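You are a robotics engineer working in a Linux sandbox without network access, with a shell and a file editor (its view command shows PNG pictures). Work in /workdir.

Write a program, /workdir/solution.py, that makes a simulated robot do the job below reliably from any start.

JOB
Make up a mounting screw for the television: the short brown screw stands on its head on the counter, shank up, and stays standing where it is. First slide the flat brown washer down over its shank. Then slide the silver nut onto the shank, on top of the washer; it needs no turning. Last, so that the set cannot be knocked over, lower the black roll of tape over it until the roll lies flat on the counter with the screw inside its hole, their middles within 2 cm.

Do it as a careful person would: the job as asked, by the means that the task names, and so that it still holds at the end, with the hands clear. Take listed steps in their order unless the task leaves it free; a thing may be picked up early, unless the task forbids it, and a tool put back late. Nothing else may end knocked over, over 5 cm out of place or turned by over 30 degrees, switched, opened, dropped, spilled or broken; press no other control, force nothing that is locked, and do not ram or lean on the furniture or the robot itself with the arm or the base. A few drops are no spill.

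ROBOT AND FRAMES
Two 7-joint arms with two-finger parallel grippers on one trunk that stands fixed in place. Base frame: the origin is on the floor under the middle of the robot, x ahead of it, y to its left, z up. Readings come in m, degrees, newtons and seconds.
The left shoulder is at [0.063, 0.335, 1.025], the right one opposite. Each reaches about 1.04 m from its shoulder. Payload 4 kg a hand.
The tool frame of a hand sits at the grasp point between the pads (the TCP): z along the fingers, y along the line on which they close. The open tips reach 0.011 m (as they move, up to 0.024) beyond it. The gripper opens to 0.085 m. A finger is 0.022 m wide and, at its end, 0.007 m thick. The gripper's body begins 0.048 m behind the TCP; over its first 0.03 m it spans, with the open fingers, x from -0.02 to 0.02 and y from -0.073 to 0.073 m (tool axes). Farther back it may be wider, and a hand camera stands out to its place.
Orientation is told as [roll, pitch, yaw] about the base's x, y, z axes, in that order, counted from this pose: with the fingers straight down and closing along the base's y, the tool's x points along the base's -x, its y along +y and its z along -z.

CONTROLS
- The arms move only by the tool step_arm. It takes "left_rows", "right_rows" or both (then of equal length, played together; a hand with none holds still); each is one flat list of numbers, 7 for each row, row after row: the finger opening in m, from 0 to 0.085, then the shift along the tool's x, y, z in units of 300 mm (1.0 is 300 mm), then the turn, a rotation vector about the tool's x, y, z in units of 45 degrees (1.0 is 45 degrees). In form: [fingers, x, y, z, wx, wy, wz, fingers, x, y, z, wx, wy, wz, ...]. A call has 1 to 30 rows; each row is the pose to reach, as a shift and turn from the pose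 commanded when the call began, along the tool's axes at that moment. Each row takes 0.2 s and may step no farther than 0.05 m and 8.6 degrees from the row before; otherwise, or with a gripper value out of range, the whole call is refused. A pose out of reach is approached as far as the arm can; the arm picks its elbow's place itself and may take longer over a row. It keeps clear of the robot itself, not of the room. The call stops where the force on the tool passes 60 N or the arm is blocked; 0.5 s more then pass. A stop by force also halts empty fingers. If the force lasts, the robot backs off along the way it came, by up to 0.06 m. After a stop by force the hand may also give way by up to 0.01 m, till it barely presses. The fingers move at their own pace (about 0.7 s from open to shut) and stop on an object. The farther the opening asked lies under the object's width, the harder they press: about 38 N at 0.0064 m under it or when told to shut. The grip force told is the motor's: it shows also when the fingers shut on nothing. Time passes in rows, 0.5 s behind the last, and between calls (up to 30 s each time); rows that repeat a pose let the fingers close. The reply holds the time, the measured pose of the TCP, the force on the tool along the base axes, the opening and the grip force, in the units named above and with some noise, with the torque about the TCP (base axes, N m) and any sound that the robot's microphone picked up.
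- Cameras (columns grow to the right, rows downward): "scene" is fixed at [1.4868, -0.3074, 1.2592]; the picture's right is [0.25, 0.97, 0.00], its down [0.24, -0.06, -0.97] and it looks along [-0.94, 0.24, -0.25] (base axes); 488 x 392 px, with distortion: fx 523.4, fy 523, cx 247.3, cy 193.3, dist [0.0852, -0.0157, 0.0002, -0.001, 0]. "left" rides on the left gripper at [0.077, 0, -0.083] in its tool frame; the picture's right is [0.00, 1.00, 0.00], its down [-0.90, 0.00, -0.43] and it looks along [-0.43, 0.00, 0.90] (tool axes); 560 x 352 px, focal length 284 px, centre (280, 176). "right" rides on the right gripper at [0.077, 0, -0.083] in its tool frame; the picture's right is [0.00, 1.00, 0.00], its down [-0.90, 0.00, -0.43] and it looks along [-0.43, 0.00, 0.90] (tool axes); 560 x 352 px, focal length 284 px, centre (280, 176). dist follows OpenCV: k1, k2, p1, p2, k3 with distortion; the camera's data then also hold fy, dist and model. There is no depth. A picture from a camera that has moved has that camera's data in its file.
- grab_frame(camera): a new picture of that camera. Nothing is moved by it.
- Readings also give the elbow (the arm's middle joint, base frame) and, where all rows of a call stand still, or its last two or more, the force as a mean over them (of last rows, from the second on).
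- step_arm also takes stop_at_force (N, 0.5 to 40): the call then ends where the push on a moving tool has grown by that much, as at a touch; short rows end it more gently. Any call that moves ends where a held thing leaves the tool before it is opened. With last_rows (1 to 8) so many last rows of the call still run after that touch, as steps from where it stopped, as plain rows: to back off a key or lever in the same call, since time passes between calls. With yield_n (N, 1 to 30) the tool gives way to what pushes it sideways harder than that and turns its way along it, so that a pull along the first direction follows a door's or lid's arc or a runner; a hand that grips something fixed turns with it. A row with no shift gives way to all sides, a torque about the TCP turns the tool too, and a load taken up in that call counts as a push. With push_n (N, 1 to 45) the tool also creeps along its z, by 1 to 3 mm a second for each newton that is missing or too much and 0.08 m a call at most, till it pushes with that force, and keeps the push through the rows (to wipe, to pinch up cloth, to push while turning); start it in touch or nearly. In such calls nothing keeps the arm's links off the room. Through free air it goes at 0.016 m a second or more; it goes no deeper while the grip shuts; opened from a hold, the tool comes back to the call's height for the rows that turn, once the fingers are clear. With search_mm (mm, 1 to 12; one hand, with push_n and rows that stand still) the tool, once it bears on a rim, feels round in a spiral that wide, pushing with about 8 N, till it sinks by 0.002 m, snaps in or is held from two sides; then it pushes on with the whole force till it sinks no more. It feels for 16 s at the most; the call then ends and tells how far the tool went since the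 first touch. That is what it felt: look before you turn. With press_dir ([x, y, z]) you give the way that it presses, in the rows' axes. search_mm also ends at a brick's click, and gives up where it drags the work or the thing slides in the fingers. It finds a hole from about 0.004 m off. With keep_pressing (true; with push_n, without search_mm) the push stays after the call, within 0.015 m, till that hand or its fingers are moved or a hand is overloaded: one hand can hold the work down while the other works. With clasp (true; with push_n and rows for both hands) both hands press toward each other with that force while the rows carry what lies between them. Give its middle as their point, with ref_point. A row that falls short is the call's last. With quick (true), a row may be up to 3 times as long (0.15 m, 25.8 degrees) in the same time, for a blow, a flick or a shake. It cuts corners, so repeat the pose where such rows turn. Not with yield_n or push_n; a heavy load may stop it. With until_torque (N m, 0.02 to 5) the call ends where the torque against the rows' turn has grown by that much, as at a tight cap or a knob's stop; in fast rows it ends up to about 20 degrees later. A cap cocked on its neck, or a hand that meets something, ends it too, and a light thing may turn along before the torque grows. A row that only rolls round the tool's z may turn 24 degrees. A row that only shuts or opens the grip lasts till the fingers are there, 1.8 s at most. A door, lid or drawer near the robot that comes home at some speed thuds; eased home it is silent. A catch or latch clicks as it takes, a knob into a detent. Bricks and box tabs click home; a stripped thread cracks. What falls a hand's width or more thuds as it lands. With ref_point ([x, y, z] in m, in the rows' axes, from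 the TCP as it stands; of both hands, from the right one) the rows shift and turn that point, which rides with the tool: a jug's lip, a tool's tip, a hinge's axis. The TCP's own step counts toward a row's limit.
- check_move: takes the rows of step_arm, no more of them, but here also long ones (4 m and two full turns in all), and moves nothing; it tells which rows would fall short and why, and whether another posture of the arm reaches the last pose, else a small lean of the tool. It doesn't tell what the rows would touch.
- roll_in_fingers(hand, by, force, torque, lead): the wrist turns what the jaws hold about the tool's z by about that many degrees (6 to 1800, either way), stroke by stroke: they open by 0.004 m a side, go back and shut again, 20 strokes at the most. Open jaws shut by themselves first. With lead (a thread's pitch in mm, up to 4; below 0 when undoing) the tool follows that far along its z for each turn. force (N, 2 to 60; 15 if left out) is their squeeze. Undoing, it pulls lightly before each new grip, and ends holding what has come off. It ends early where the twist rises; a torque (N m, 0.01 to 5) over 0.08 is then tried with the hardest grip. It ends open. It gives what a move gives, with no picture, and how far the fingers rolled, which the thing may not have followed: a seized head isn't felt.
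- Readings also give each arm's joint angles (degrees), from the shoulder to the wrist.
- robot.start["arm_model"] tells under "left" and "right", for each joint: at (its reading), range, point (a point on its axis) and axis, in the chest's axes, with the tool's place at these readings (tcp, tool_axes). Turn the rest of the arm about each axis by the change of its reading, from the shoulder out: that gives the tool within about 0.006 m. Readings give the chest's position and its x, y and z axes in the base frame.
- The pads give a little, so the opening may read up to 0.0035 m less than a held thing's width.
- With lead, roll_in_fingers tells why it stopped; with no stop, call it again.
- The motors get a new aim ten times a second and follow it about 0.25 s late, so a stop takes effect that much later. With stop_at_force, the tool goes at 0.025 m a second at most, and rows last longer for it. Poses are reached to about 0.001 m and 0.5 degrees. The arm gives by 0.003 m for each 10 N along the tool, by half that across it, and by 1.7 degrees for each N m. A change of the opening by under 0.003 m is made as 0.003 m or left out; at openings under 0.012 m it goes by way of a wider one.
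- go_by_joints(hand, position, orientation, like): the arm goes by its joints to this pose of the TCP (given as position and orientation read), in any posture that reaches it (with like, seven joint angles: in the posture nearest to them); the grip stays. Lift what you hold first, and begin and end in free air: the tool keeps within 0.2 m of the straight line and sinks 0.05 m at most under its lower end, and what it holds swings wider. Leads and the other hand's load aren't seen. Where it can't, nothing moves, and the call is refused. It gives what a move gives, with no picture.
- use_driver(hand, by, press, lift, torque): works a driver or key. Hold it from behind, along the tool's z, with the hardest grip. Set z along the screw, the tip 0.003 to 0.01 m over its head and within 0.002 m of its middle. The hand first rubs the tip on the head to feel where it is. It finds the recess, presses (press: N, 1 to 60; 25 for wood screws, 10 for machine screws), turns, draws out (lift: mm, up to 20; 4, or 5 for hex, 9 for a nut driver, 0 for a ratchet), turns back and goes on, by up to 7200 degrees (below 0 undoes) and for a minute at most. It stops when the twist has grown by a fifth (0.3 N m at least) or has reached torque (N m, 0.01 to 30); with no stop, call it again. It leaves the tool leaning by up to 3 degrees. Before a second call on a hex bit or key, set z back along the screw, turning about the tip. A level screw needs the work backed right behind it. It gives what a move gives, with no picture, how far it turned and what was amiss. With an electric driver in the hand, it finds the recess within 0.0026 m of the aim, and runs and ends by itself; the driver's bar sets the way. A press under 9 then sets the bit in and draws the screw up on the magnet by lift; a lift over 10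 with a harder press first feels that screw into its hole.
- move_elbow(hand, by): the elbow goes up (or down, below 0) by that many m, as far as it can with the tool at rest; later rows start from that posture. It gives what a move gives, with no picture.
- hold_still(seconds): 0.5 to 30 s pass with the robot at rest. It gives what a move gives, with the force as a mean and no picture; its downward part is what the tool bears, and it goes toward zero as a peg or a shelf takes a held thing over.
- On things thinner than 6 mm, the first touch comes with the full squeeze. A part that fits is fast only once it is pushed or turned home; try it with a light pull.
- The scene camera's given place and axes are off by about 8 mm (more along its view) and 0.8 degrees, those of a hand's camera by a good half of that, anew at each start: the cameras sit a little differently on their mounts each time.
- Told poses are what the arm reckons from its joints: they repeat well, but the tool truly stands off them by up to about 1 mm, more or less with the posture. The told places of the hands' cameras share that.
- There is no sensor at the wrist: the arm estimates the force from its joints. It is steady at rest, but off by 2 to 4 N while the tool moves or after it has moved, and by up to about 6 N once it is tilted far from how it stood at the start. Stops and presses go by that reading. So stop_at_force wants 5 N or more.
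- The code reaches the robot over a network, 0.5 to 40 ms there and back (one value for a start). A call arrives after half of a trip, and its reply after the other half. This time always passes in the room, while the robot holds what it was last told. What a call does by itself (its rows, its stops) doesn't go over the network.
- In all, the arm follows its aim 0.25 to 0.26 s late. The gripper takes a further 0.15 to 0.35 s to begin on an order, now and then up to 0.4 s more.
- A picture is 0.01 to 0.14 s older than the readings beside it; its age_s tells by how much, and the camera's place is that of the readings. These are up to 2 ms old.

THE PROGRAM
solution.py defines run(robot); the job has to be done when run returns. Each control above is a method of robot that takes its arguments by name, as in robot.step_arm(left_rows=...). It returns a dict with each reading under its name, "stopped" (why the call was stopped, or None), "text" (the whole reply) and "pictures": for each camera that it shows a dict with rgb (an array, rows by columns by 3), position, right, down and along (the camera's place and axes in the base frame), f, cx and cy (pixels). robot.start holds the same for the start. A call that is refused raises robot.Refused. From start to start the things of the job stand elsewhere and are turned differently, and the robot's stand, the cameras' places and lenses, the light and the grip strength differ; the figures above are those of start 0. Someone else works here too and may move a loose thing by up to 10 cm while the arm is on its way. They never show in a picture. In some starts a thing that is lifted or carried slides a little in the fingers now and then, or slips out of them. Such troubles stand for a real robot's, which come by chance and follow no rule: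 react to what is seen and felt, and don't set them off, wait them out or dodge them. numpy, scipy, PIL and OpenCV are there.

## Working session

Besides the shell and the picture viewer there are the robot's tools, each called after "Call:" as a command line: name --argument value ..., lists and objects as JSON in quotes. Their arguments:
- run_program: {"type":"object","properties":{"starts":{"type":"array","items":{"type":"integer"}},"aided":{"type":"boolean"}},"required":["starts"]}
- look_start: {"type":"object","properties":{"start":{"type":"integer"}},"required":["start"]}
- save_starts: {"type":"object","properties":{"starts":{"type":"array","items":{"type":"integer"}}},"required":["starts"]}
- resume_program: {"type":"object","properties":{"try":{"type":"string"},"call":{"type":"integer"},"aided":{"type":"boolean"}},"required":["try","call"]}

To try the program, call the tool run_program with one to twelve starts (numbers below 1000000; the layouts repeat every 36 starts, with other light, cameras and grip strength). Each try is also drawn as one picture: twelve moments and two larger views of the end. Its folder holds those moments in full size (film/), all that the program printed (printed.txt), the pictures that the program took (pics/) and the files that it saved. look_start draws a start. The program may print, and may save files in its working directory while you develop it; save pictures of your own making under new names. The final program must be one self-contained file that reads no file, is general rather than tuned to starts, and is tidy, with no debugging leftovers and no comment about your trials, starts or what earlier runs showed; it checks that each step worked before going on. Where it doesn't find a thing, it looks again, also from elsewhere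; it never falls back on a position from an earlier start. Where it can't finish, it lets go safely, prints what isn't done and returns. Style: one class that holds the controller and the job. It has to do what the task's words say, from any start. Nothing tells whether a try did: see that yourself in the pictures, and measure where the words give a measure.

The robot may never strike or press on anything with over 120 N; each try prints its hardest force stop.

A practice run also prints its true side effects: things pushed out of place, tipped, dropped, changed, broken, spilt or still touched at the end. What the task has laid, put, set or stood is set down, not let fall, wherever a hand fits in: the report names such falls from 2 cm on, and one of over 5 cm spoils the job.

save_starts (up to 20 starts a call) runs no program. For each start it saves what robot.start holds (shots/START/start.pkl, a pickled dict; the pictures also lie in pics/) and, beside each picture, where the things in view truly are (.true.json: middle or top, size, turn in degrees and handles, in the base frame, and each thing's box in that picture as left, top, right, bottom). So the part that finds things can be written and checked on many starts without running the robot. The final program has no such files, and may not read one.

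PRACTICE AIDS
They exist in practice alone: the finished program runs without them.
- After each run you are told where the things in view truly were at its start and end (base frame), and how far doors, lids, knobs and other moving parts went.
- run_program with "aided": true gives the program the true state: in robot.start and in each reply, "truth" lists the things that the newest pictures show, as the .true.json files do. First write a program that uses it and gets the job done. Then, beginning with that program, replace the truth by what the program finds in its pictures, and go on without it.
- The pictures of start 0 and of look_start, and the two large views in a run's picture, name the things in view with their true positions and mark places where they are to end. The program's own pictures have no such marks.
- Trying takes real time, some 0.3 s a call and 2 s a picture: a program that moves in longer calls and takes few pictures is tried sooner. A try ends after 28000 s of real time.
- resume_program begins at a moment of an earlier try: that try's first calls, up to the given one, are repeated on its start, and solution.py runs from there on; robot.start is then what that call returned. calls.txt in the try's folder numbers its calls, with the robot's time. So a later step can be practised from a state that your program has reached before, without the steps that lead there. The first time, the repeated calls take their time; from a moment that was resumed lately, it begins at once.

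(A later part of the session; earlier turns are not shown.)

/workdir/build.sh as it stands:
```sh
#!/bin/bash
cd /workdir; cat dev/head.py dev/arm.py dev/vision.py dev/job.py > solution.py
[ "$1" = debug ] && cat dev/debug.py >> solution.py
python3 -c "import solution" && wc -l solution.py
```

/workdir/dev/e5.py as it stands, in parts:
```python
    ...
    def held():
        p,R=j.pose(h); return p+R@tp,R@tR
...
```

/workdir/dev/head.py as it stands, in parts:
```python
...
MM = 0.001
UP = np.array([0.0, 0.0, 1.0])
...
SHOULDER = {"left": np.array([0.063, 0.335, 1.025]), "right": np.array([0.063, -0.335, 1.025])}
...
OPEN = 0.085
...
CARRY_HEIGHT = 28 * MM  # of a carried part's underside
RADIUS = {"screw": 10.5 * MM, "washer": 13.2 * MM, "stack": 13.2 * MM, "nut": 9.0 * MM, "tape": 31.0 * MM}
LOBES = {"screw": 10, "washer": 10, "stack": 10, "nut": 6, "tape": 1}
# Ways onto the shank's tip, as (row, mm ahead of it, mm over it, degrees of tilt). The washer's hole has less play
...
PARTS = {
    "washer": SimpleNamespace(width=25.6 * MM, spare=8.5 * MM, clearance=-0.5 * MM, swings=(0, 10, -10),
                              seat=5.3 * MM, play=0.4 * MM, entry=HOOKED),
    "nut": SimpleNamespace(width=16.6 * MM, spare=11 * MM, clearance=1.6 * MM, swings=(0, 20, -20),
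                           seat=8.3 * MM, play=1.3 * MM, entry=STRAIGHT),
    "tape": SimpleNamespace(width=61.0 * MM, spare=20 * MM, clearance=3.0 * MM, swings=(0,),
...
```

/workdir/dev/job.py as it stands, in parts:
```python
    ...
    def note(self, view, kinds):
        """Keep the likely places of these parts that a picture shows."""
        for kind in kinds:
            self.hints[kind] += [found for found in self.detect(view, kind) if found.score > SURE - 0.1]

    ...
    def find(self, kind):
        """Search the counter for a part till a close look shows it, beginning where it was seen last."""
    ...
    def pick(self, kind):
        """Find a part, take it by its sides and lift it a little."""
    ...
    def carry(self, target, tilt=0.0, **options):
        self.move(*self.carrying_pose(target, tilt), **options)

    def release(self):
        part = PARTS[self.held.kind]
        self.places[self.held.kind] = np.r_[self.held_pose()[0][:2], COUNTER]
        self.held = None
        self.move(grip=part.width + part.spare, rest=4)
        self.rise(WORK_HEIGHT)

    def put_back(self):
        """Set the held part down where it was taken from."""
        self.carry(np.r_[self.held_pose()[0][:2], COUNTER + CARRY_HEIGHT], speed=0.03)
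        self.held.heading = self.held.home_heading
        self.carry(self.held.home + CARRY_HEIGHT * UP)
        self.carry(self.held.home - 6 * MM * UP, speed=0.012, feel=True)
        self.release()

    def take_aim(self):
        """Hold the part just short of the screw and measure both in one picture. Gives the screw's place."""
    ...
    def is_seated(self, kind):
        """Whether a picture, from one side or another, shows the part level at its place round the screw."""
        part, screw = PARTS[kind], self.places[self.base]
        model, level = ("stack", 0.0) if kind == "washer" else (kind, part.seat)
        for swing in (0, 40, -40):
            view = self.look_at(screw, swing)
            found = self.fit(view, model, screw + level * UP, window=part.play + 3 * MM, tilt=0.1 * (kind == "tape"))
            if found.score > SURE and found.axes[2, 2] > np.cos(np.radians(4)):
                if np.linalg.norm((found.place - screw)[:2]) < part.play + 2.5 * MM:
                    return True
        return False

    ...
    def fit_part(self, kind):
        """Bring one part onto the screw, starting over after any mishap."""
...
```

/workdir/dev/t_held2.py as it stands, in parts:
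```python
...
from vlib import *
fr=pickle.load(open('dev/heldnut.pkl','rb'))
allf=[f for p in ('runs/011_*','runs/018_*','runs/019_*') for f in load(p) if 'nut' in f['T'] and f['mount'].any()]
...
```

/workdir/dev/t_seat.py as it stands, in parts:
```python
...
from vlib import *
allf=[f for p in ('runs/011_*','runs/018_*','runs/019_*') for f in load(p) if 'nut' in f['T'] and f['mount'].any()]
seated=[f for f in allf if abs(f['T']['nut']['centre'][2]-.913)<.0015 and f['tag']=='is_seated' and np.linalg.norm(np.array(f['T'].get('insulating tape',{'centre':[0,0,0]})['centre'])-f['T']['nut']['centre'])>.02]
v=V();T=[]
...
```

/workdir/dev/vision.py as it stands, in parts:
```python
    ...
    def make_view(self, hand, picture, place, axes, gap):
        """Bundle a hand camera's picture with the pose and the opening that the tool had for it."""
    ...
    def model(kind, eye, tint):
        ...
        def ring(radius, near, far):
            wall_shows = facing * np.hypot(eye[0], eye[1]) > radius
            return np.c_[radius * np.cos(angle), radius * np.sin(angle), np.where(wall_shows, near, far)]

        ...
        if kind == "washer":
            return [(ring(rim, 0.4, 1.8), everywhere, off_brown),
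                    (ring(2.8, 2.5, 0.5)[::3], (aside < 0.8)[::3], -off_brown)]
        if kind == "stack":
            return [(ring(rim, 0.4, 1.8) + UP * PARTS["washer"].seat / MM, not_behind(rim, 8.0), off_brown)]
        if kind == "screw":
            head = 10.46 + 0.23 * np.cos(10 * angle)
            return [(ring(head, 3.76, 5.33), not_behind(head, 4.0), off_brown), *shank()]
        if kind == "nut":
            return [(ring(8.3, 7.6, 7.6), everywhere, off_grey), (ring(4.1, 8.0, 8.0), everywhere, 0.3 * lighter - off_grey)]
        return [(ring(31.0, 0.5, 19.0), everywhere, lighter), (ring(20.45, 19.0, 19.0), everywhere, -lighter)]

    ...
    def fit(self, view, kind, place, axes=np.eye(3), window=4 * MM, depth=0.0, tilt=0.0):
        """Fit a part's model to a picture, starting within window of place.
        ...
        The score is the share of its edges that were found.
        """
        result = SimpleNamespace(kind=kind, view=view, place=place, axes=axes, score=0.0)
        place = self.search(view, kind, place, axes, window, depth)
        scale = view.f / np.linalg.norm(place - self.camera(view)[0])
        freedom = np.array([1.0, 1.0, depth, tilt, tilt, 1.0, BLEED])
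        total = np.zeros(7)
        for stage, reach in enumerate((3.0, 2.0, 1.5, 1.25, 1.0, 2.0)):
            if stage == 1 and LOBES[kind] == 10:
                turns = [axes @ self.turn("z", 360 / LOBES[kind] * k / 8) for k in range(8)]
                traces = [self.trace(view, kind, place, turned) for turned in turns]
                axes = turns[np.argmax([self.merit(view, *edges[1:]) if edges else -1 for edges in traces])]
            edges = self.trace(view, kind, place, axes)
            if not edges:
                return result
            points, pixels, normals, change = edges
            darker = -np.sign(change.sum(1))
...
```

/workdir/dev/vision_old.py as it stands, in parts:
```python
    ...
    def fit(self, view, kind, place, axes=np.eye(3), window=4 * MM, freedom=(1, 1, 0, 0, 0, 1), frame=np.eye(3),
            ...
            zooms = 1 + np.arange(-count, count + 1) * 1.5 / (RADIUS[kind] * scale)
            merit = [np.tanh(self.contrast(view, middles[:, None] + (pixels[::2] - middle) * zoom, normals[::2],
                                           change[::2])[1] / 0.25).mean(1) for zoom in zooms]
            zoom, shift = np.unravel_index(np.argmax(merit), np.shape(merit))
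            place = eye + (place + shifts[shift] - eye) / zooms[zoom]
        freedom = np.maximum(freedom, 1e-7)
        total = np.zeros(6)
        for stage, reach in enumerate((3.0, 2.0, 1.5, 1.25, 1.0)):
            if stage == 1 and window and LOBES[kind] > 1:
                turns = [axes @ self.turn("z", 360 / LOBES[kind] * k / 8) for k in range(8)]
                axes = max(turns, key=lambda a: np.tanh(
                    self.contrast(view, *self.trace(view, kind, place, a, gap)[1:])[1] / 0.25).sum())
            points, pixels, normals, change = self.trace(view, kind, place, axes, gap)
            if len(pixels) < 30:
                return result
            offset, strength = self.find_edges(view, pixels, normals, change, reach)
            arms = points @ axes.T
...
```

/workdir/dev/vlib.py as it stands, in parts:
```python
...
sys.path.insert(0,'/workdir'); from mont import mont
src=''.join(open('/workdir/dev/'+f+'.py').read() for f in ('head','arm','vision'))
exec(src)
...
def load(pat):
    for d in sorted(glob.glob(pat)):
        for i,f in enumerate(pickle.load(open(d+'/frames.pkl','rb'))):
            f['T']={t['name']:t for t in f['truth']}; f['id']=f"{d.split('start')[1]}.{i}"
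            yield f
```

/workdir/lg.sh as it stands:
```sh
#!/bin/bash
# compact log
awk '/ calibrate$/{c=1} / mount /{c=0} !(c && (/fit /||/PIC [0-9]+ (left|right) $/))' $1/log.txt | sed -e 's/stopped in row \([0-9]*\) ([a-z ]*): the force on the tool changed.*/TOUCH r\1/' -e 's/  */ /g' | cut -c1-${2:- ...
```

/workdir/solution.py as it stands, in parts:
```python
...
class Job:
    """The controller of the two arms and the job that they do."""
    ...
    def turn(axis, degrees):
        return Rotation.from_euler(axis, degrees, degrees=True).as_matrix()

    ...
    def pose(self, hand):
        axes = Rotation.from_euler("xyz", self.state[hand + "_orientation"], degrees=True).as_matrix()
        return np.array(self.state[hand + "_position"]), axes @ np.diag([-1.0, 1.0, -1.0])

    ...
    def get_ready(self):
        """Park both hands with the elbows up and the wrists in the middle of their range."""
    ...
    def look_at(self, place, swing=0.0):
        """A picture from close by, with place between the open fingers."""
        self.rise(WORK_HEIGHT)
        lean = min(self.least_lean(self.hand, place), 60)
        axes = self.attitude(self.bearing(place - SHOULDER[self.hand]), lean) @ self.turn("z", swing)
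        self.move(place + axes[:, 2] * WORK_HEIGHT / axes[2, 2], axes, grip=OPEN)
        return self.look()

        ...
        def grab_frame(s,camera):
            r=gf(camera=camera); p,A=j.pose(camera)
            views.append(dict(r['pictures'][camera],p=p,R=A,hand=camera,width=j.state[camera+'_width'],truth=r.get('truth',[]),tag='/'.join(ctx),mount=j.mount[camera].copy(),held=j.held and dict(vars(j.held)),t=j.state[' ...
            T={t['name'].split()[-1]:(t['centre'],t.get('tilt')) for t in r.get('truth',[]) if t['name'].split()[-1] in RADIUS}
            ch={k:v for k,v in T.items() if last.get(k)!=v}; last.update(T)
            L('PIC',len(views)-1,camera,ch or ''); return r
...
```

View /workdir/view/a.png

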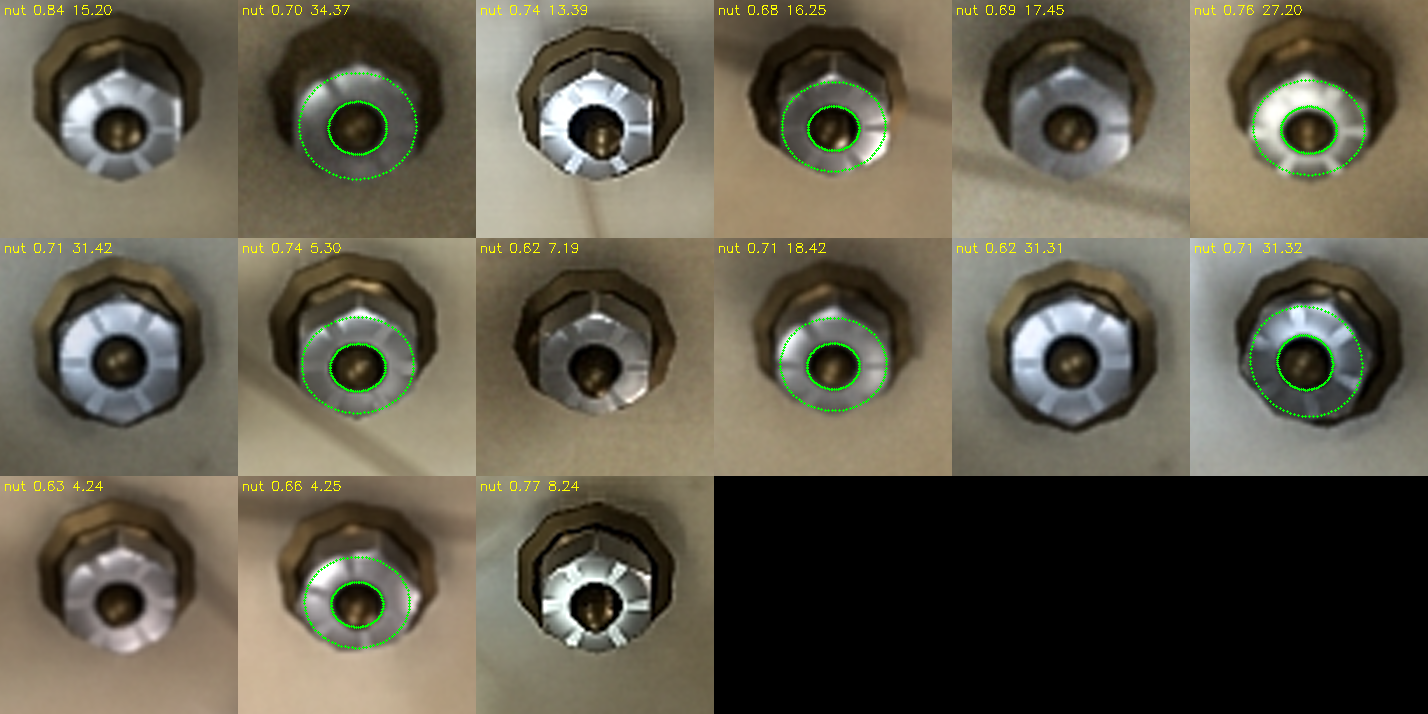

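```bash
cd /workdir; cat > dev/t_held3.py <<'E'
import sys; sys.path.insert(0,'/workdir/dev')
import re
from vlib import *
import vlib
fr=pickle.load(open('dev/heldnut.pkl','rb'))
allf=[f for p in ('runs/011_*','runs/018_*','runs/019_*') for f in load(p) if 'nut' in f['T'] and f['mount'].any()]
near=lambda f:abs(f['T']['nut']['centre'][2]-.904)<.0015 and f['p'][2]<.975 and np.linalg.norm(f['p'][:2]-f['T']['nut']['centre'][:2])<.02
lying=[f for f in allf if near(f) and f['width']>.02]
grip=[f for f in allf if near(f) and f['width']<.02]
seated=[f for f in allf if abs(f['T']['nut']['centre'][2]-.913)<.0015 and f['tag']=='is_seated']
for r0,amp,z,seatc in ((8.3,0,7.6,(1,0)),(8.3,0,7.6,(.5,1)),(8.4,.3,7.6,(.5,1)),(8.5,.4,7.6,(.5,.5)),(8.5,.5,7.4,(0,1)),(8.3,.4,7.6,(1,1))):
    s=src.replace('LOBES[kind] == 10','LOBES[kind] > 1').replace('(ring(8.3, 7.6, 7.6), everywhere, off_grey)',f'(ring({r0}+{amp}*np.cos(6*angle), {z}, {z}), everywhere, OG[0]*off_grey-OG[1]*lighter)')
    G={'OG':[1,0]}; exec(s,G); J=G['Job']; v=J.__new__(J); v.mount={}; 
    print(r0,amp,z,seatc)
    for name,S in (('held',fr),('lying',lying),('grip',grip),('seated',seated)):
        R=[]; G['OG'][:]=seatc if name=='seated' else (1,0)
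        for f in S:
            v.mount[f['hand']]=f['mount']; v.calibrated={f['hand']}; w=v.make_view(f['hand'],f,f['p'],f['R'],f['width']); c=np.array(f['T']['nut']['centre'])
            if name=='held':
                h=f['held']; r=v.fit(w,'nut',f['p']+f['R']@h['place'],f['R']@h['axes'],window=5*MM,tilt=0.1)
            else: r=v.fit(w,'nut',np.r_[c[:2]+[.002,-.002],.9+(name=='seated')*.0083],window=5*MM)
            yaw=(np.degrees(np.arctan2(r.axes[1,0],r.axes[0,0]))-f['T']['nut']['yaw']+30)%60-30
            R.append([r.score,np.linalg.norm((r.place-c)[:2])*1000,np.degrees(np.arccos(min(1,r.axes[2,2]))),yaw])
        R=np.array(R); print('  ',name,'score',np.percentile(R[:,0],[0,10,50]),'err',np.percentile(R[:,1],[50,90,100]),'tilt',np.percentile(R[:,2],[50,100]),'yaw',np.percentile(np.abs(R[:,3]),[0,10,50,90,100]))
E
python3 dev/t_held3.py
```

```text
8.3 0 7.6 (1, 0)
   held score [0.57 0.6  0.65] err [1.06 1.6  1.76] tilt [2.36 4.62] yaw [ 0.06  4.11 12.02 26.9  29.55]
   lying score [0.6  0.7  0.88] err [0.77 1.26 2.09] tilt [0. 0.] yaw [ 0.17  3.28 13.62 27.68 29.98]
   grip score [0.   0.75 0.84] err [0.74 1.54 2.83] tilt [0. 0.] yaw [ 2.9   4.9  18.11 24.07 28.06]
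   seated score [0.5  0.52 0.65] err [0.94 1.75 2.  ] tilt [0. 0.] yaw [ 0.72  5.02 17.13 23.58 25.97]
8.3 0 7.6 (0.5, 1)
   held score [0.57 0.6  0.65] err [1.06 1.6  1.76] tilt [2.36 4.62] yaw [ 0.06  4.11 12.02 26.9  29.55]
   lying score [0.6  0.7  0.88] err [0.77 1.26 2.09] tilt [0. 0.] yaw [ 0.17  3.28 13.62 27.68 29.98]
   grip score [0.   0.75 0.84] err [0.74 1.54 2.83] tilt [0. 0.] yaw [ 2.9   4.9  18.11 24.07 28.06]
   seated score [0.51 0.56 0.67] err [0.95 1.69 2.  ] tilt [0. 0.] yaw [ 0.01  5.   13.17 25.38 29.08]
8.4 0.3 7.6 (0.5, 1)
   held score [0.55 0.59 0.65] err [1.08 1.51 1.85] tilt [2.88 4.81] yaw [ 0.76  1.14  5.53 14.98 18.44]
   lying score [0.65 0.72 0.86] err [0.8  1.25 2.18] tilt [0. 0.] yaw [ 0.02  1.87  8.03 18.73 29.81]
   grip score [0.   0.8  0.84] err [0.74 1.55 2.83] tilt [0. 0.] yaw [ 0.28  2.85 10.96 23.71 28.79]
   seated score [0.6  0.67 0.71] err [0.96 1.68 2.01] tilt [0. 0.] yaw [ 0.32  8.26 22.52 27.94 29.74]
8.5 0.4 7.6 (0.5, 0.5)
   held score [0.55 0.59 0.66] err [0.96 1.46 1.8 ] tilt [2.74 4.33] yaw [ 0.56  1.06  3.85 12.67 17.34]
   lying score [0.66 0.76 0.87] err [0.81 1.26 2.21] tilt [0. 0.] yaw [ 0.12  1.13  5.92 16.51 22.67]
   grip score [0.   0.79 0.84] err [0.74 1.54 2.83] tilt [0. 0.] yaw [ 0.28  1.    8.59 19.37 21.86]
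   seated score [0.63 0.69 0.73] err [0.98 1.68 2.01] tilt [0. 0.] yaw [ 1.86  4.5  16.44 22.52 27.64]
8.5 0.5 7.4 (0, 1)
   held score [0.59 0.6  0.65] err [1.03 1.66 1.83] tilt [3.35 4.33] yaw [ 0.05  0.99  2.68  7.36 15.46]
   lying score [0.66 0.74 0.85] err [0.81 1.26 2.2 ] tilt [0. 0.] yaw [ 0.03  1.06  4.17 16.55 24.52]
   grip score [0.   0.8  0.85] err [0.75 1.55 2.83] tilt [0. 0.] yaw [ 0.01  0.71  5.33 19.04 22.76]
   seated score [0.64 0.66 0.7 ] err [1.   1.67 2.02] tilt [0. 0.] yaw [ 0.19  2.9  13.16 18.9  29.8 ]
8.3 0.4 7.6 (1, 1)
   held score [0.57 0.58 0.65] err [1.18 1.59 1.88] tilt [2.97 6.05] yaw [ 0.14  1.2   4.33 14.87 15.68]
   lying score [0.64 0.71 0.83] err [0.79 1.25 2.21] tilt [0. 0.] yaw [ 0.21  2.08  8.63 20.55 29.56]
   grip score [0.   0.75 0.83] err [0.74 1.55 2.83] tilt [0. 0.] yaw [ 0.29  2.78 11.52 20.1  28.53]
   seated score [0.57 0.64 0.71] err [0.97 1.69 2.01] tilt [0. 0.] yaw [ 2.88 15.41 21.94 27.93 29.94]
```

```bash
cd /workdir; for d in runs/011_* runs/018_* runs/019_*; do grep -B2 -A4 "slipped out" $d/log.txt | grep -v "^--" | grep -E "move|PIC|slipped" | sed -e 's/  */ /g' -e "s|^|${d#runs/} |" | cut -c1-220; done; python3 - <<'E'
import pickle,glob
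for d in sorted(glob.glob('/workdir/runs/019_*')):
    M=pickle.load(open(d+'/moves.pkl','rb'))
    for i,(n,k,r,c,h) in enumerate(M):
        if r['stopped'] and 'left' in r['stopped'].replace('left hand',''): print(d,c,r['text'][:900]); print(len(k[h+'_rows'])//7,k[h+'_rows'][-7:])
E
```

```text
011_start16  157.7 move [ 0.06 0.02 -0.16] part-screw [-0.26 -0.02 23.04] [-1.1, 0.7, 0.0] 
011_start16  159.0 move [ 0.56 0.32 19.24] part-screw [ 0.24 0.28 21.54] [0.3, 1.0, -0.1] stopped in row 4 (right hand): the force on the tool changed by as much as was asked; the 
011_start16  159.8 *** washer: it slipped out of the fingers
011_start16  163.0 PIC 26 right {'washer': ([0.446, -0.218, 0.921], 61)}
011_start16  166.0 PIC 27 right 
011_start34  75.6 *** washer: it slipped out of the fingers
011_start34  78.8 PIC 13 left {'washer': ([0.669, 0.056, 0.901], 180)}
011_start34  262.7 *** tape: it slipped out of the fingers
011_start34  286.6 *** tape: it slipped out of the fingers
011_start34  290.2 PIC 53 left {'tape': ([0.717, 0.003, 0.909], 0)}
018_start13  92.8 move [-0.4 0. -0.3] [-0.2, 0.3, -0.4] 0.0152 stopped in row 3 (left hand): the held thing left the tool; the commanded pose is now the 
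018_start13  92.8 *** washer: it slipped out of the fingers
018_start13  97.1 PIC 16 left {'washer': ([0.629, 0.044, 0.901], 0)}
018_start13  191.7 move [ -20.29 -286.25 0.4 ] [-0.4, -1.0, -0.8] 0.0085 stopped in row 8 (right hand): the held thing left the tool; the commanded pose is now the
018_start13  191.7 *** nut: it slipped out of the fingers
018_start13  195.1 PIC 34 right {'nut': ([0.477, -0.133, 0.904], 0)}
018_start13  248.9 move [ 210.47 -297.1 -1.2 ] [-0.7, -1.0, 0.4] 0.0536 stopped in row 1 (right hand): the held thing left the tool; the commanded pose is now the
018_start13  248.9 *** tape: it slipped out of the fingers
018_start13  251.7 PIC 43 right {'tape': ([0.714, -0.123, 0.909], 0)}
018_start17  148.5 move [-0.5 -0. 0.1] [-0.2, -0.5, -1.8] 0.0084 stopped in row 3 (right hand): the held thing left the tool; the commanded pose is now the
018_start17  148.5 *** nut: it slipped out of the fingers
018_start17  151.8 PIC 26 right {'nut': ([0.436, -0.176, 0.904], 180)}
018_start17  166.5 move [ 0.35 -1.02 -0.6 ] [0.0, 0.2, -0.3] 0.0084 stopped in row 2 (right hand): the held thing left the tool; the commanded pose is now the
018_start17  166.5 *** nut: it slipped out of the fingers
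018_start17  170.0 PIC 30 right {'nut': ([0.49, -0.212, 0.904], 180)}
018_start18  119.6 move [-0.32 -0.35 -0.79] [-1.5, -0.2, -2.1] 0.0178 stopped in row 5 (right hand): the held thing left the tool; the commanded pose is now the
018_start18  119.6 *** washer: it slipped out of the fingers
018_start18  123.2 PIC 18 right {'washer': ([0.575, -0.281, 0.901], 0), 'screw': ([0.57, -0.257, 0.911], 0)}
018_start18  126.0 PIC 19 right 
019_start18  84.6 move [-6.15 -1.34 1.62] [-0.8, -0.4, -1.5] 0.0181 stopped in row 3 (right hand): the held thing left the tool; the commanded pose is now the
019_start18  84.6 *** washer: it slipped out of the fingers
019_start18  88.0 PIC 14 right {'washer': ([0.555, -0.278, 0.901], 0)}
019_start18  90.6 PIC 15 right 
019_start8  84.1 move [ 2.39 18.5 0. ] [0.7, 0.2, -0.9] 0.0176 stopped in row 9 (left hand): the held thing left the tool; the commanded pose is now the 
019_start8  84.1 *** washer: it slipped out of the fingers
019_start8  87.8 PIC 14 left {'washer': ([0.52, 0.052, 0.901], 0)}
/workdir/runs/019_start18 thread/enter t: 84.6
left_position: [0.2703, 0.4199, 1.22]
left_orientation: [0.1, 0.0, -157.7]
left_wrist_force: [-0.2, 0.9, 1.1]
left_moment: [-0.25, 0.05, -0.04]
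left_width: 0.0851
left_grasp_force: 0.0
left_joint angles: [-31.8, -9.9, -6.0, 83.1, -1.2, 106.7, 3.4]
left_elbow: [-0.005, 0.2961, 1.4388]
right_position: [0.5495, -0.2627, 0.9486]
right_orientation: [0.1, 18.6, -171.7]
right_wrist_force: [-0.8, -0.4, -1.5]
right_moment: [0.11, -0.26, -0.04]
right_width: 0.0181
right_grasp_force: 0.3
right_joint angles: [-8.9, 20.9, -22.0, 105.3, 14.1, 37.2, -12.0]
right_elbow: [0.2049, -0.3588, 1.4189]
right joints allow a turn about the tool's z of: [230.0, -230.0]
chest position: [-0.0001, -0.0, 1.0249]
chest axes: [[1.0, 0.0, 0.0001], [0.0, 1.0, 0.0], [-0.0001, 0.0, 1.0]]
stopped in row 3 (right hand): the held thing left the tool; the commanded pose is now the measured one
5 [0.0176, 0.05404364152256973, 0.0008110586146054496, 0.018050583539280823, 0.003563926970721925, 0.5962435344768671, -0.001734395007612122]
/workdir/runs/019_start8 thread/take_aim t: 84.1
left_position: [0.5127, -0.0224, 0.9516]
left_orientation: [0.0, -0.2, 141.9]
left_wrist_force: [0.7, 0.2, -0.9]
left_moment: [-0.16, 0.28, -0.07]
left_width: 0.0176
left_grasp_force: 0.1
left_joint angles: [27.0, 42.4, -22.4, 64.7, 15.3, 75.9, -9.7]
left_elbow: [0.314, 0.2071, 1.3371]
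right_position: [0.2704, -0.4191, 1.1795]
right_orientation: [-0.2, -0.2, 157.3]
right_wrist_force: [-0.2, -0.1, -2.0]
right_moment: [-0.04, 0.05, -0.05]
right_width: 0.0851
right_grasp_force: 0.0
right_joint angles: [-31.1, -10.9, -5.5, 91.5, -1.3, 99.6, 2.8]
right_elbow: [-0.0119, -0.293, 1.438]
left joints allow a turn about the tool's z of: [210.0, -200.0]
chest position: [-0.0, 0.0001, 1.0248]
chest axes: [[1.0, 0.0, 0.0], [0.0, 1.0, -0.0001], [0.0, 0.0001, 1.0]]
stopped in row 9 (left hand): the held thing left the tool; the commanded pose is now the measured one
9 [0.0176, -0.1192239494373335, 1.1790527003868738, -0.000808086171632944, -0.0014435567955512706, 4.447615081729534e-19, 0.8270962788977019]
```

```bash
cd /workdir; ./lg.sh runs/018_start17 200 | sed -n '/pick nut/,$p' | head -60; for d in runs/018_start13 runs/019_start8 runs/011_start34; do echo $d; ./lg.sh $d 200 | grep -E "grasp (nut|washer|tape)|slipped|left the|PIC.*\{" ; done
```

```text
 135.5 pick nut
 135.5 find nut
 135.5 inspect nut [ 0.43 -0.17 0.9 ]
 137.6 PIC 23 right 
 137.6 fit nut [ 428.85 -173.19 900.75] 0.75
 137.6 grasp right [3.34 0. ]
 140.2 PIC 24 right 
 140.2 fit nut [ 429.11 -173.34 901.04] 0.66
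 140.2 grasp nut [ 0.43 -0.17 0.9 ]
 141.7 move [ 0.29 -0.36 -0.36] [0.8, -0.8, 0.6] 0.0279 
 143.6 move [ 0.09 -0.46 3.74] [0.0, -1.5, 0.4] 0.0279 TOUCH r6
 146.2 gripped 0 0.0161 [0.2, -0.5, -0.8]
 147.3 PIC 25 right {'nut': ([0.429, -0.174, 0.904], 0)}
 147.3 fit nut [ 428.85 -173.76 900. ] 0.42
 147.3 held [-0.24 -0.1 25.6 ] tilt [0. 0.] w 0.0161 16.1
 148.5 move [-0.5 -0. 0.1] [-0.2, -0.5, -1.8] 0.0084 stopped in row 3 (right hand): the held thing left the tool; the commanded pose is now the
 148.5 *** nut: it slipped out of the fingers
 149.2 pick nut
 149.2 find nut
 149.2 look_over [ 0.43 -0.17 0.9 ]
 151.8 PIC 26 right {'nut': ([0.436, -0.176, 0.904], 180)}
 151.8 hints {'nut': [(0.85, [0.436, -0.176])], 'tape': []}
 151.8 inspect nut [ 0.44 -0.18 0.9 ]
 154.6 PIC 27 right 
 154.6 fit nut [ 435.97 -176.5 901.04] 0.64
 154.6 grasp right [18.15 0. ]
 157.2 PIC 28 right 
 157.2 fit nut [ 436.19 -176.59 901.27] 0.73
 157.2 grasp nut [ 0.44 -0.18 0.9 ]
 158.8 move [-0.99 0.29 -0.26] [0.9, 0.4, 0.4] 0.0279 
 160.4 move [0.01 0.69 4.04] [0.6, -0.5, 1.8] 0.0279 TOUCH r6
 163.3 gripped 0 0.0161 [0.9, -0.3, -0.6]
 164.3 PIC 29 right {'nut': ([0.435, -0.176, 0.904], 180)}
 164.3 fit nut [ 435.06 -176.15 900. ] 0.68
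 164.3 held [-1.21 -0.06 25.6 ] tilt [0. 0.] w 0.0161 16.3
 165.4 thread
 165.4 take_aim
 166.5 move [ 0.35 -1.02 -0.6 ] [0.0, 0.2, -0.3] 0.0084 stopped in row 2 (right hand): the held thing left the tool; the commanded pose is now the
 166.5 *** nut: it slipped out of the fingers
 167.2 pick nut
 167.2 find nut
 167.2 look_over [ 0.49 -0.22 0.9 ]
 170.0 PIC 30 right {'nut': ([0.49, -0.212, 0.904], 180)}
 170.0 hints {'nut': [(0.86, [0.49, -0.211])], 'tape': []}
 170.0 inspect nut [ 0.49 -0.21 0.9 ]
 172.9 PIC 31 right 
 172.9 fit nut [ 490.52 -211.79 901.23] 0.84
 172.9 grasp right [16.82 0. ]
 175.1 PIC 32 right 
 175.1 fit nut [ 490.57 -211.7 901. ] 0.84
 175.1 grasp nut [ 0.49 -0.21 0.9 ]
 176.6 move [-0.37 0.4 -0.16] [1.0, -1.7, 1.2] 0.0276 
 178.5 move [-0.77 -0. 3.84] [0.5, -1.7, 1.6] 0.0276 TOUCH r6
 181.3 gripped 0 0.0161 [0.1, -1.2, 0.3]
 182.4 PIC 33 right 
 182.4 fit nut [ 489.63 -212.22 900. ] 0.7
 182.4 held [-1.07 -0.06 25.5 ] tilt [0. 0.] w 0.0161 14.8
 184.4 thread
 184.4 take_aim
 186.3 PIC 34 right {'nut': ([0.493, -0.215, 0.932], 180)}
runs/018_start13
 33.0 PIC 0 left {'washer': ([0.588, 0.073, 0.901], 0), 'screw': ([0.524, 0.238, 0.911], 0), 'nut': ([0.468, -0.357, 0.904], 0), 'tape': ([0.723, -0.12, 0.909], 0)}
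 66.2 PIC 11 left {'washer': ([0.629, 0.044, 0.901], 0)}
 74.9 grasp washer [0.63 0.04 0.9 ]
 91.4 PIC 15 left {'washer': ([0.63, 0.044, 0.902], 0)}
 92.8 move [-0.4 0. -0.3] [-0.2, 0.3, -0.4] 0.0152 stopped in row 3 (left hand): the held thing left the tool; the commanded pose is now the 
 92.8 *** washer: it slipped out of the fingers
 97.1 PIC 16 left {'washer': ([0.629, 0.044, 0.901], 0)}
 102.3 grasp washer [0.63 0.04 0.9 ]
 119.3 PIC 19 left {'washer': ([0.629, 0.045, 0.902], 0)}
 124.0 PIC 20 left {'washer': ([0.495, 0.244, 0.93], 0)}
 138.4 PIC 21 left {'washer': ([0.525, 0.238, 0.908], 0), 'screw': ([0.525, 0.238, 0.911], 0)}
 181.2 grasp nut [ 0.47 -0.36 0.9 ]
 191.7 move [ -20.29 -286.25 0.4 ] [-0.4, -1.0, -0.8] 0.0085 stopped in row 8 (right hand): the held thing left the tool; the commanded pose is now the
 191.7 *** nut: it slipped out of the fingers
 195.1 PIC 34 right {'nut': ([0.477, -0.133, 0.904], 0)}
 206.2 grasp nut [ 0.48 -0.13 0.9 ]
 213.3 PIC 37 left {'nut': ([0.476, -0.134, 0.904], 0)}
 218.8 PIC 38 left {'nut': ([0.502, 0.242, 0.932], 0)}
 229.9 PIC 39 left {'nut': ([0.527, 0.239, 0.913], 0)}
 239.5 grasp tape [ 0.72 -0.12 0.9 ]
 246.8 PIC 42 right {'tape': ([0.723, -0.12, 0.91], 0)}
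 248.9 move [ 210.47 -297.1 -1.2 ] [-0.7, -1.0, 0.4] 0.0536 stopped in row 1 (right hand): the held thing left the tool; the commanded pose is now the
 248.9 *** tape: it slipped out of the fingers
 251.7 PIC 43 right {'tape': ([0.714, -0.123, 0.909], 0)}
 256.3 grasp tape [ 0.71 -0.12 0.9 ]
 263.7 PIC 46 right {'tape': ([0.714, -0.123, 0.91], 0)}
 268.3 PIC 47 right {'tape': ([0.495, 0.202, 0.937], 0)}
 280.8 PIC 48 right {'tape': ([0.525, 0.238, 0.909], 0)}
runs/019_start8
 31.1 PIC 0 right {'washer': ([0.563, 0.309, 0.901], 0), 'screw': ([0.531, -0.06, 0.911], 0), 'nut': ([0.367, -0.145, 0.904], 0), 'tape': ([0.713, -0.236, 0.909], 0)}
 73.9 grasp washer [0.56 0.31 0.9 ]
 80.8 PIC 13 left {'washer': ([0.563, 0.309, 0.902], 0)}
 84.1 move [ 2.39 18.5 0. ] [0.7, 0.2, -0.9] 0.0176 stopped in row 9 (left hand): the held thing left the tool; the commanded pose is now the 
 84.1 *** washer: it slipped out of the fingers
 87.8 PIC 14 left {'washer': ([0.52, 0.052, 0.901], 0)}
 93.3 grasp washer [0.52 0.05 0.9 ]
 100.2 PIC 17 left {'washer': ([0.52, 0.052, 0.902], 0)}
 103.4 PIC 18 left {'washer': ([0.509, -0.041, 0.93], 0)}
 117.2 PIC 19 left {'washer': ([0.531, -0.06, 0.908], 0), 'screw': ([0.531, -0.061, 0.911], 0)}
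 121.9 grasp nut [ 0.37 -0.14 0.9 ]
 132.7 PIC 23 left {'nut': ([0.513, -0.045, 0.932], 0)}
 143.8 PIC 24 left {'washer': ([0.531, -0.061, 0.908], 0), 'nut': ([0.532, -0.061, 0.913], 0)}
 183.9 grasp tape [ 0.71 -0.24 0.9 ]
 191.7 PIC 36 right {'tape': ([0.713, -0.236, 0.91], 0)}
 195.7 PIC 37 right {'tape': ([0.491, -0.084, 0.938], 1)}
 208.8 PIC 38 right {'tape': ([0.532, -0.06, 0.909], 0)}
runs/011_start34
 34.1 PIC 0 left {'washer': ([0.655, 0.059, 0.901], 0), 'screw': ([0.553, 0.162, 0.911], 0), 'nut': ([0.661, 0.003, 0.904], 0), 'tape': ([0.927, -0.12, 0.909], 0)}
 64.1 PIC 10 left {'nut': ([0.679, -0.079, 0.904], 0)}
 73.5 PIC 12 left {'washer': ([0.655, 0.059, 0.902], 1)}
 75.6 *** washer: it slipped out of the fingers
 78.8 PIC 13 left {'washer': ([0.669, 0.056, 0.901], 180)}
 92.0 PIC 16 left {'washer': ([0.67, 0.056, 0.902], 180)}
 96.5 PIC 17 left {'washer': ([0.528, 0.171, 0.929], 180)}
 107.2 PIC 18 left {'washer': ([0.527, 0.172, 0.93], 165)}
 115.2 PIC 19 left {'washer': ([0.526, 0.172, 0.93], 175)}
 125.3 PIC 20 left {'washer': ([0.526, 0.172, 0.93], 174)}
 133.5 PIC 21 left {'washer': ([0.527, 0.171, 0.93], 177)}
 144.1 PIC 22 left {'washer': ([0.554, 0.161, 0.908], 180), 'screw': ([0.553, 0.161, 0.911], 0)}
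 197.8 PIC 36 right {'nut': ([0.534, 0.143, 0.932], 0)}
 207.7 PIC 37 right {'nut': ([0.553, 0.161, 0.913], 0)}
 239.5 PIC 44 right {'tape': ([0.927, -0.121, 0.91], 0)}
 246.4 PIC 45 right {'tape': ([0.927, -0.121, 0.909], 0)}
 259.1 PIC 48 right {'tape': ([0.927, -0.121, 0.91], 0)}
 262.7 *** tape: it slipped out of the fingers
 272.6 PIC 49 left {'tape': ([0.717, 0.003, 0.909], 0)}
 285.3 PIC 52 left {'tape': ([0.717, 0.004, 0.91], 0)}
 286.6 *** tape: it slipped out of the fingers
 290.2 PIC 53 left {'tape': ([0.717, 0.003, 0.909], 0)}
 302.7 PIC 56 left {'tape': ([0.717, 0.003, 0.91], 0)}
 307.6 PIC 57 left {'tape': ([0.509, 0.177, 0.937], 0)}
 319.4 PIC 58 left {'tape': ([0.554, 0.161, 0.909], 0)}
```

```bash
cd /workdir; python3 - <<'E'
s=open('dev/vision.py').read()
s=s.replace('''        if kind == "nut":
            return [(ring(8.3, 7.6, 7.6), everywhere, off_grey), (ring(4.1, 8.0, 8.0), everywhere, 0.3 * lighter - off_grey)]
''','''        hexagon, bore = ring(8.5 + 0.4 * np.cos(6 * angle), 7.6, 7.6), ring(4.1, 8.0, 8.0)
        if kind == "nut":
            return [(hexagon, everywhere, off_grey), (bore, everywhere, 0.3 * lighter - off_grey)]
        if kind == "seated nut":
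            return [(hexagon, everywhere, (off_grey - lighter) / 2), (bore, everywhere, lighter)]
''')
s=s.replace("LOBES[kind] == 10","LOBES[kind] > 1")
open('dev/vision.py','w').write(s)
s=open('dev/head.py').read()
s=s.replace('"nut": 9.0 * MM, "tape"','"nut": 9.0 * MM, "seated nut": 9.0 * MM, "tape"').replace('"nut": 6, "tape": 1','"nut": 6, "seated nut": 6, "tape": 1')
open('dev/head.py','w').write(s)
s=open('dev/job.py').read()
s=s.replace('''("stack", 0.0) if kind == "washer" else (kind, part.seat)''','''{"washer": ("stack", 0.0), "nut": ("seated nut", part.seat), "tape": ("tape", 0.0)}[kind]''')
open('dev/job.py','w').write(s)
E
cat > dev/exp7.py <<'E'

# practice only: let parts go over the screw and picture how they come to rest
KIND=['washer','washer','nut','tape']
def _work(self):
    import random
    seed=int(abs(self.state['left_position'][0])*1e4); rng=np.random.default_rng(seed)
    target=DROP
    for hand in SHOULDER:
        view = self.make_view(hand, self.robot.start["pictures"][hand], *self.pose(hand), OPEN)
        self.note(view, ["screw", *PARTS])
    self.get_ready(); self.find("screw")
    for kind in PARTS:
        if kind==target: break
        self.fit_part(kind)
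        if kind == "washer": self.base = "stack"; self.places["stack"] = self.places["washer"]
    part=PARTS[kind]; name={'washer':'tube washer','nut':'nut','tape':'insulating tape'}[kind]
    for n in range(6):
        try:
            self.pick(kind); screw=self.take_aim()
            ahead=self.turn('z',self.held.heading)[:,0]; x,z,tilt=part.entry[0][1:]
            u=rng.uniform(.25,1.0); start=-RADIUS[kind]/MM-16
            self.carry(screw+ahead*(start+(x-start)*u)*MM+(28+(21.7+z-28)*u)*MM*UP,tilt*u,speed=.03)
            self.release()
        except RuntimeError as e:
            print('trouble',e); 
            if self.held: self.put_back()
            continue
        self.look_at(screw,0); T={t['name']:t for t in self.robot.grab_frame(camera=self.hand)['truth']}
        t=T.get(name); d=(np.array(t['centre'])-screw)*1000 if t else None
        print('DROP',kind,round(start+(x-start)*u,1),'->',d,t and t['tilt'],T.get('tube screw',{}).get('tilt'))
        if t is None or 3<t['tilt']<177 or np.hypot(*d[:2])<14:
            for sw in (50,-50): self.look_at(screw,sw)
            return
Job.work=_work
E
./build.sh debug; cat dev/exp7.py >> solution.py; echo "DROP='washer'" >> solution.py
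```

```text
800 solution.py
```

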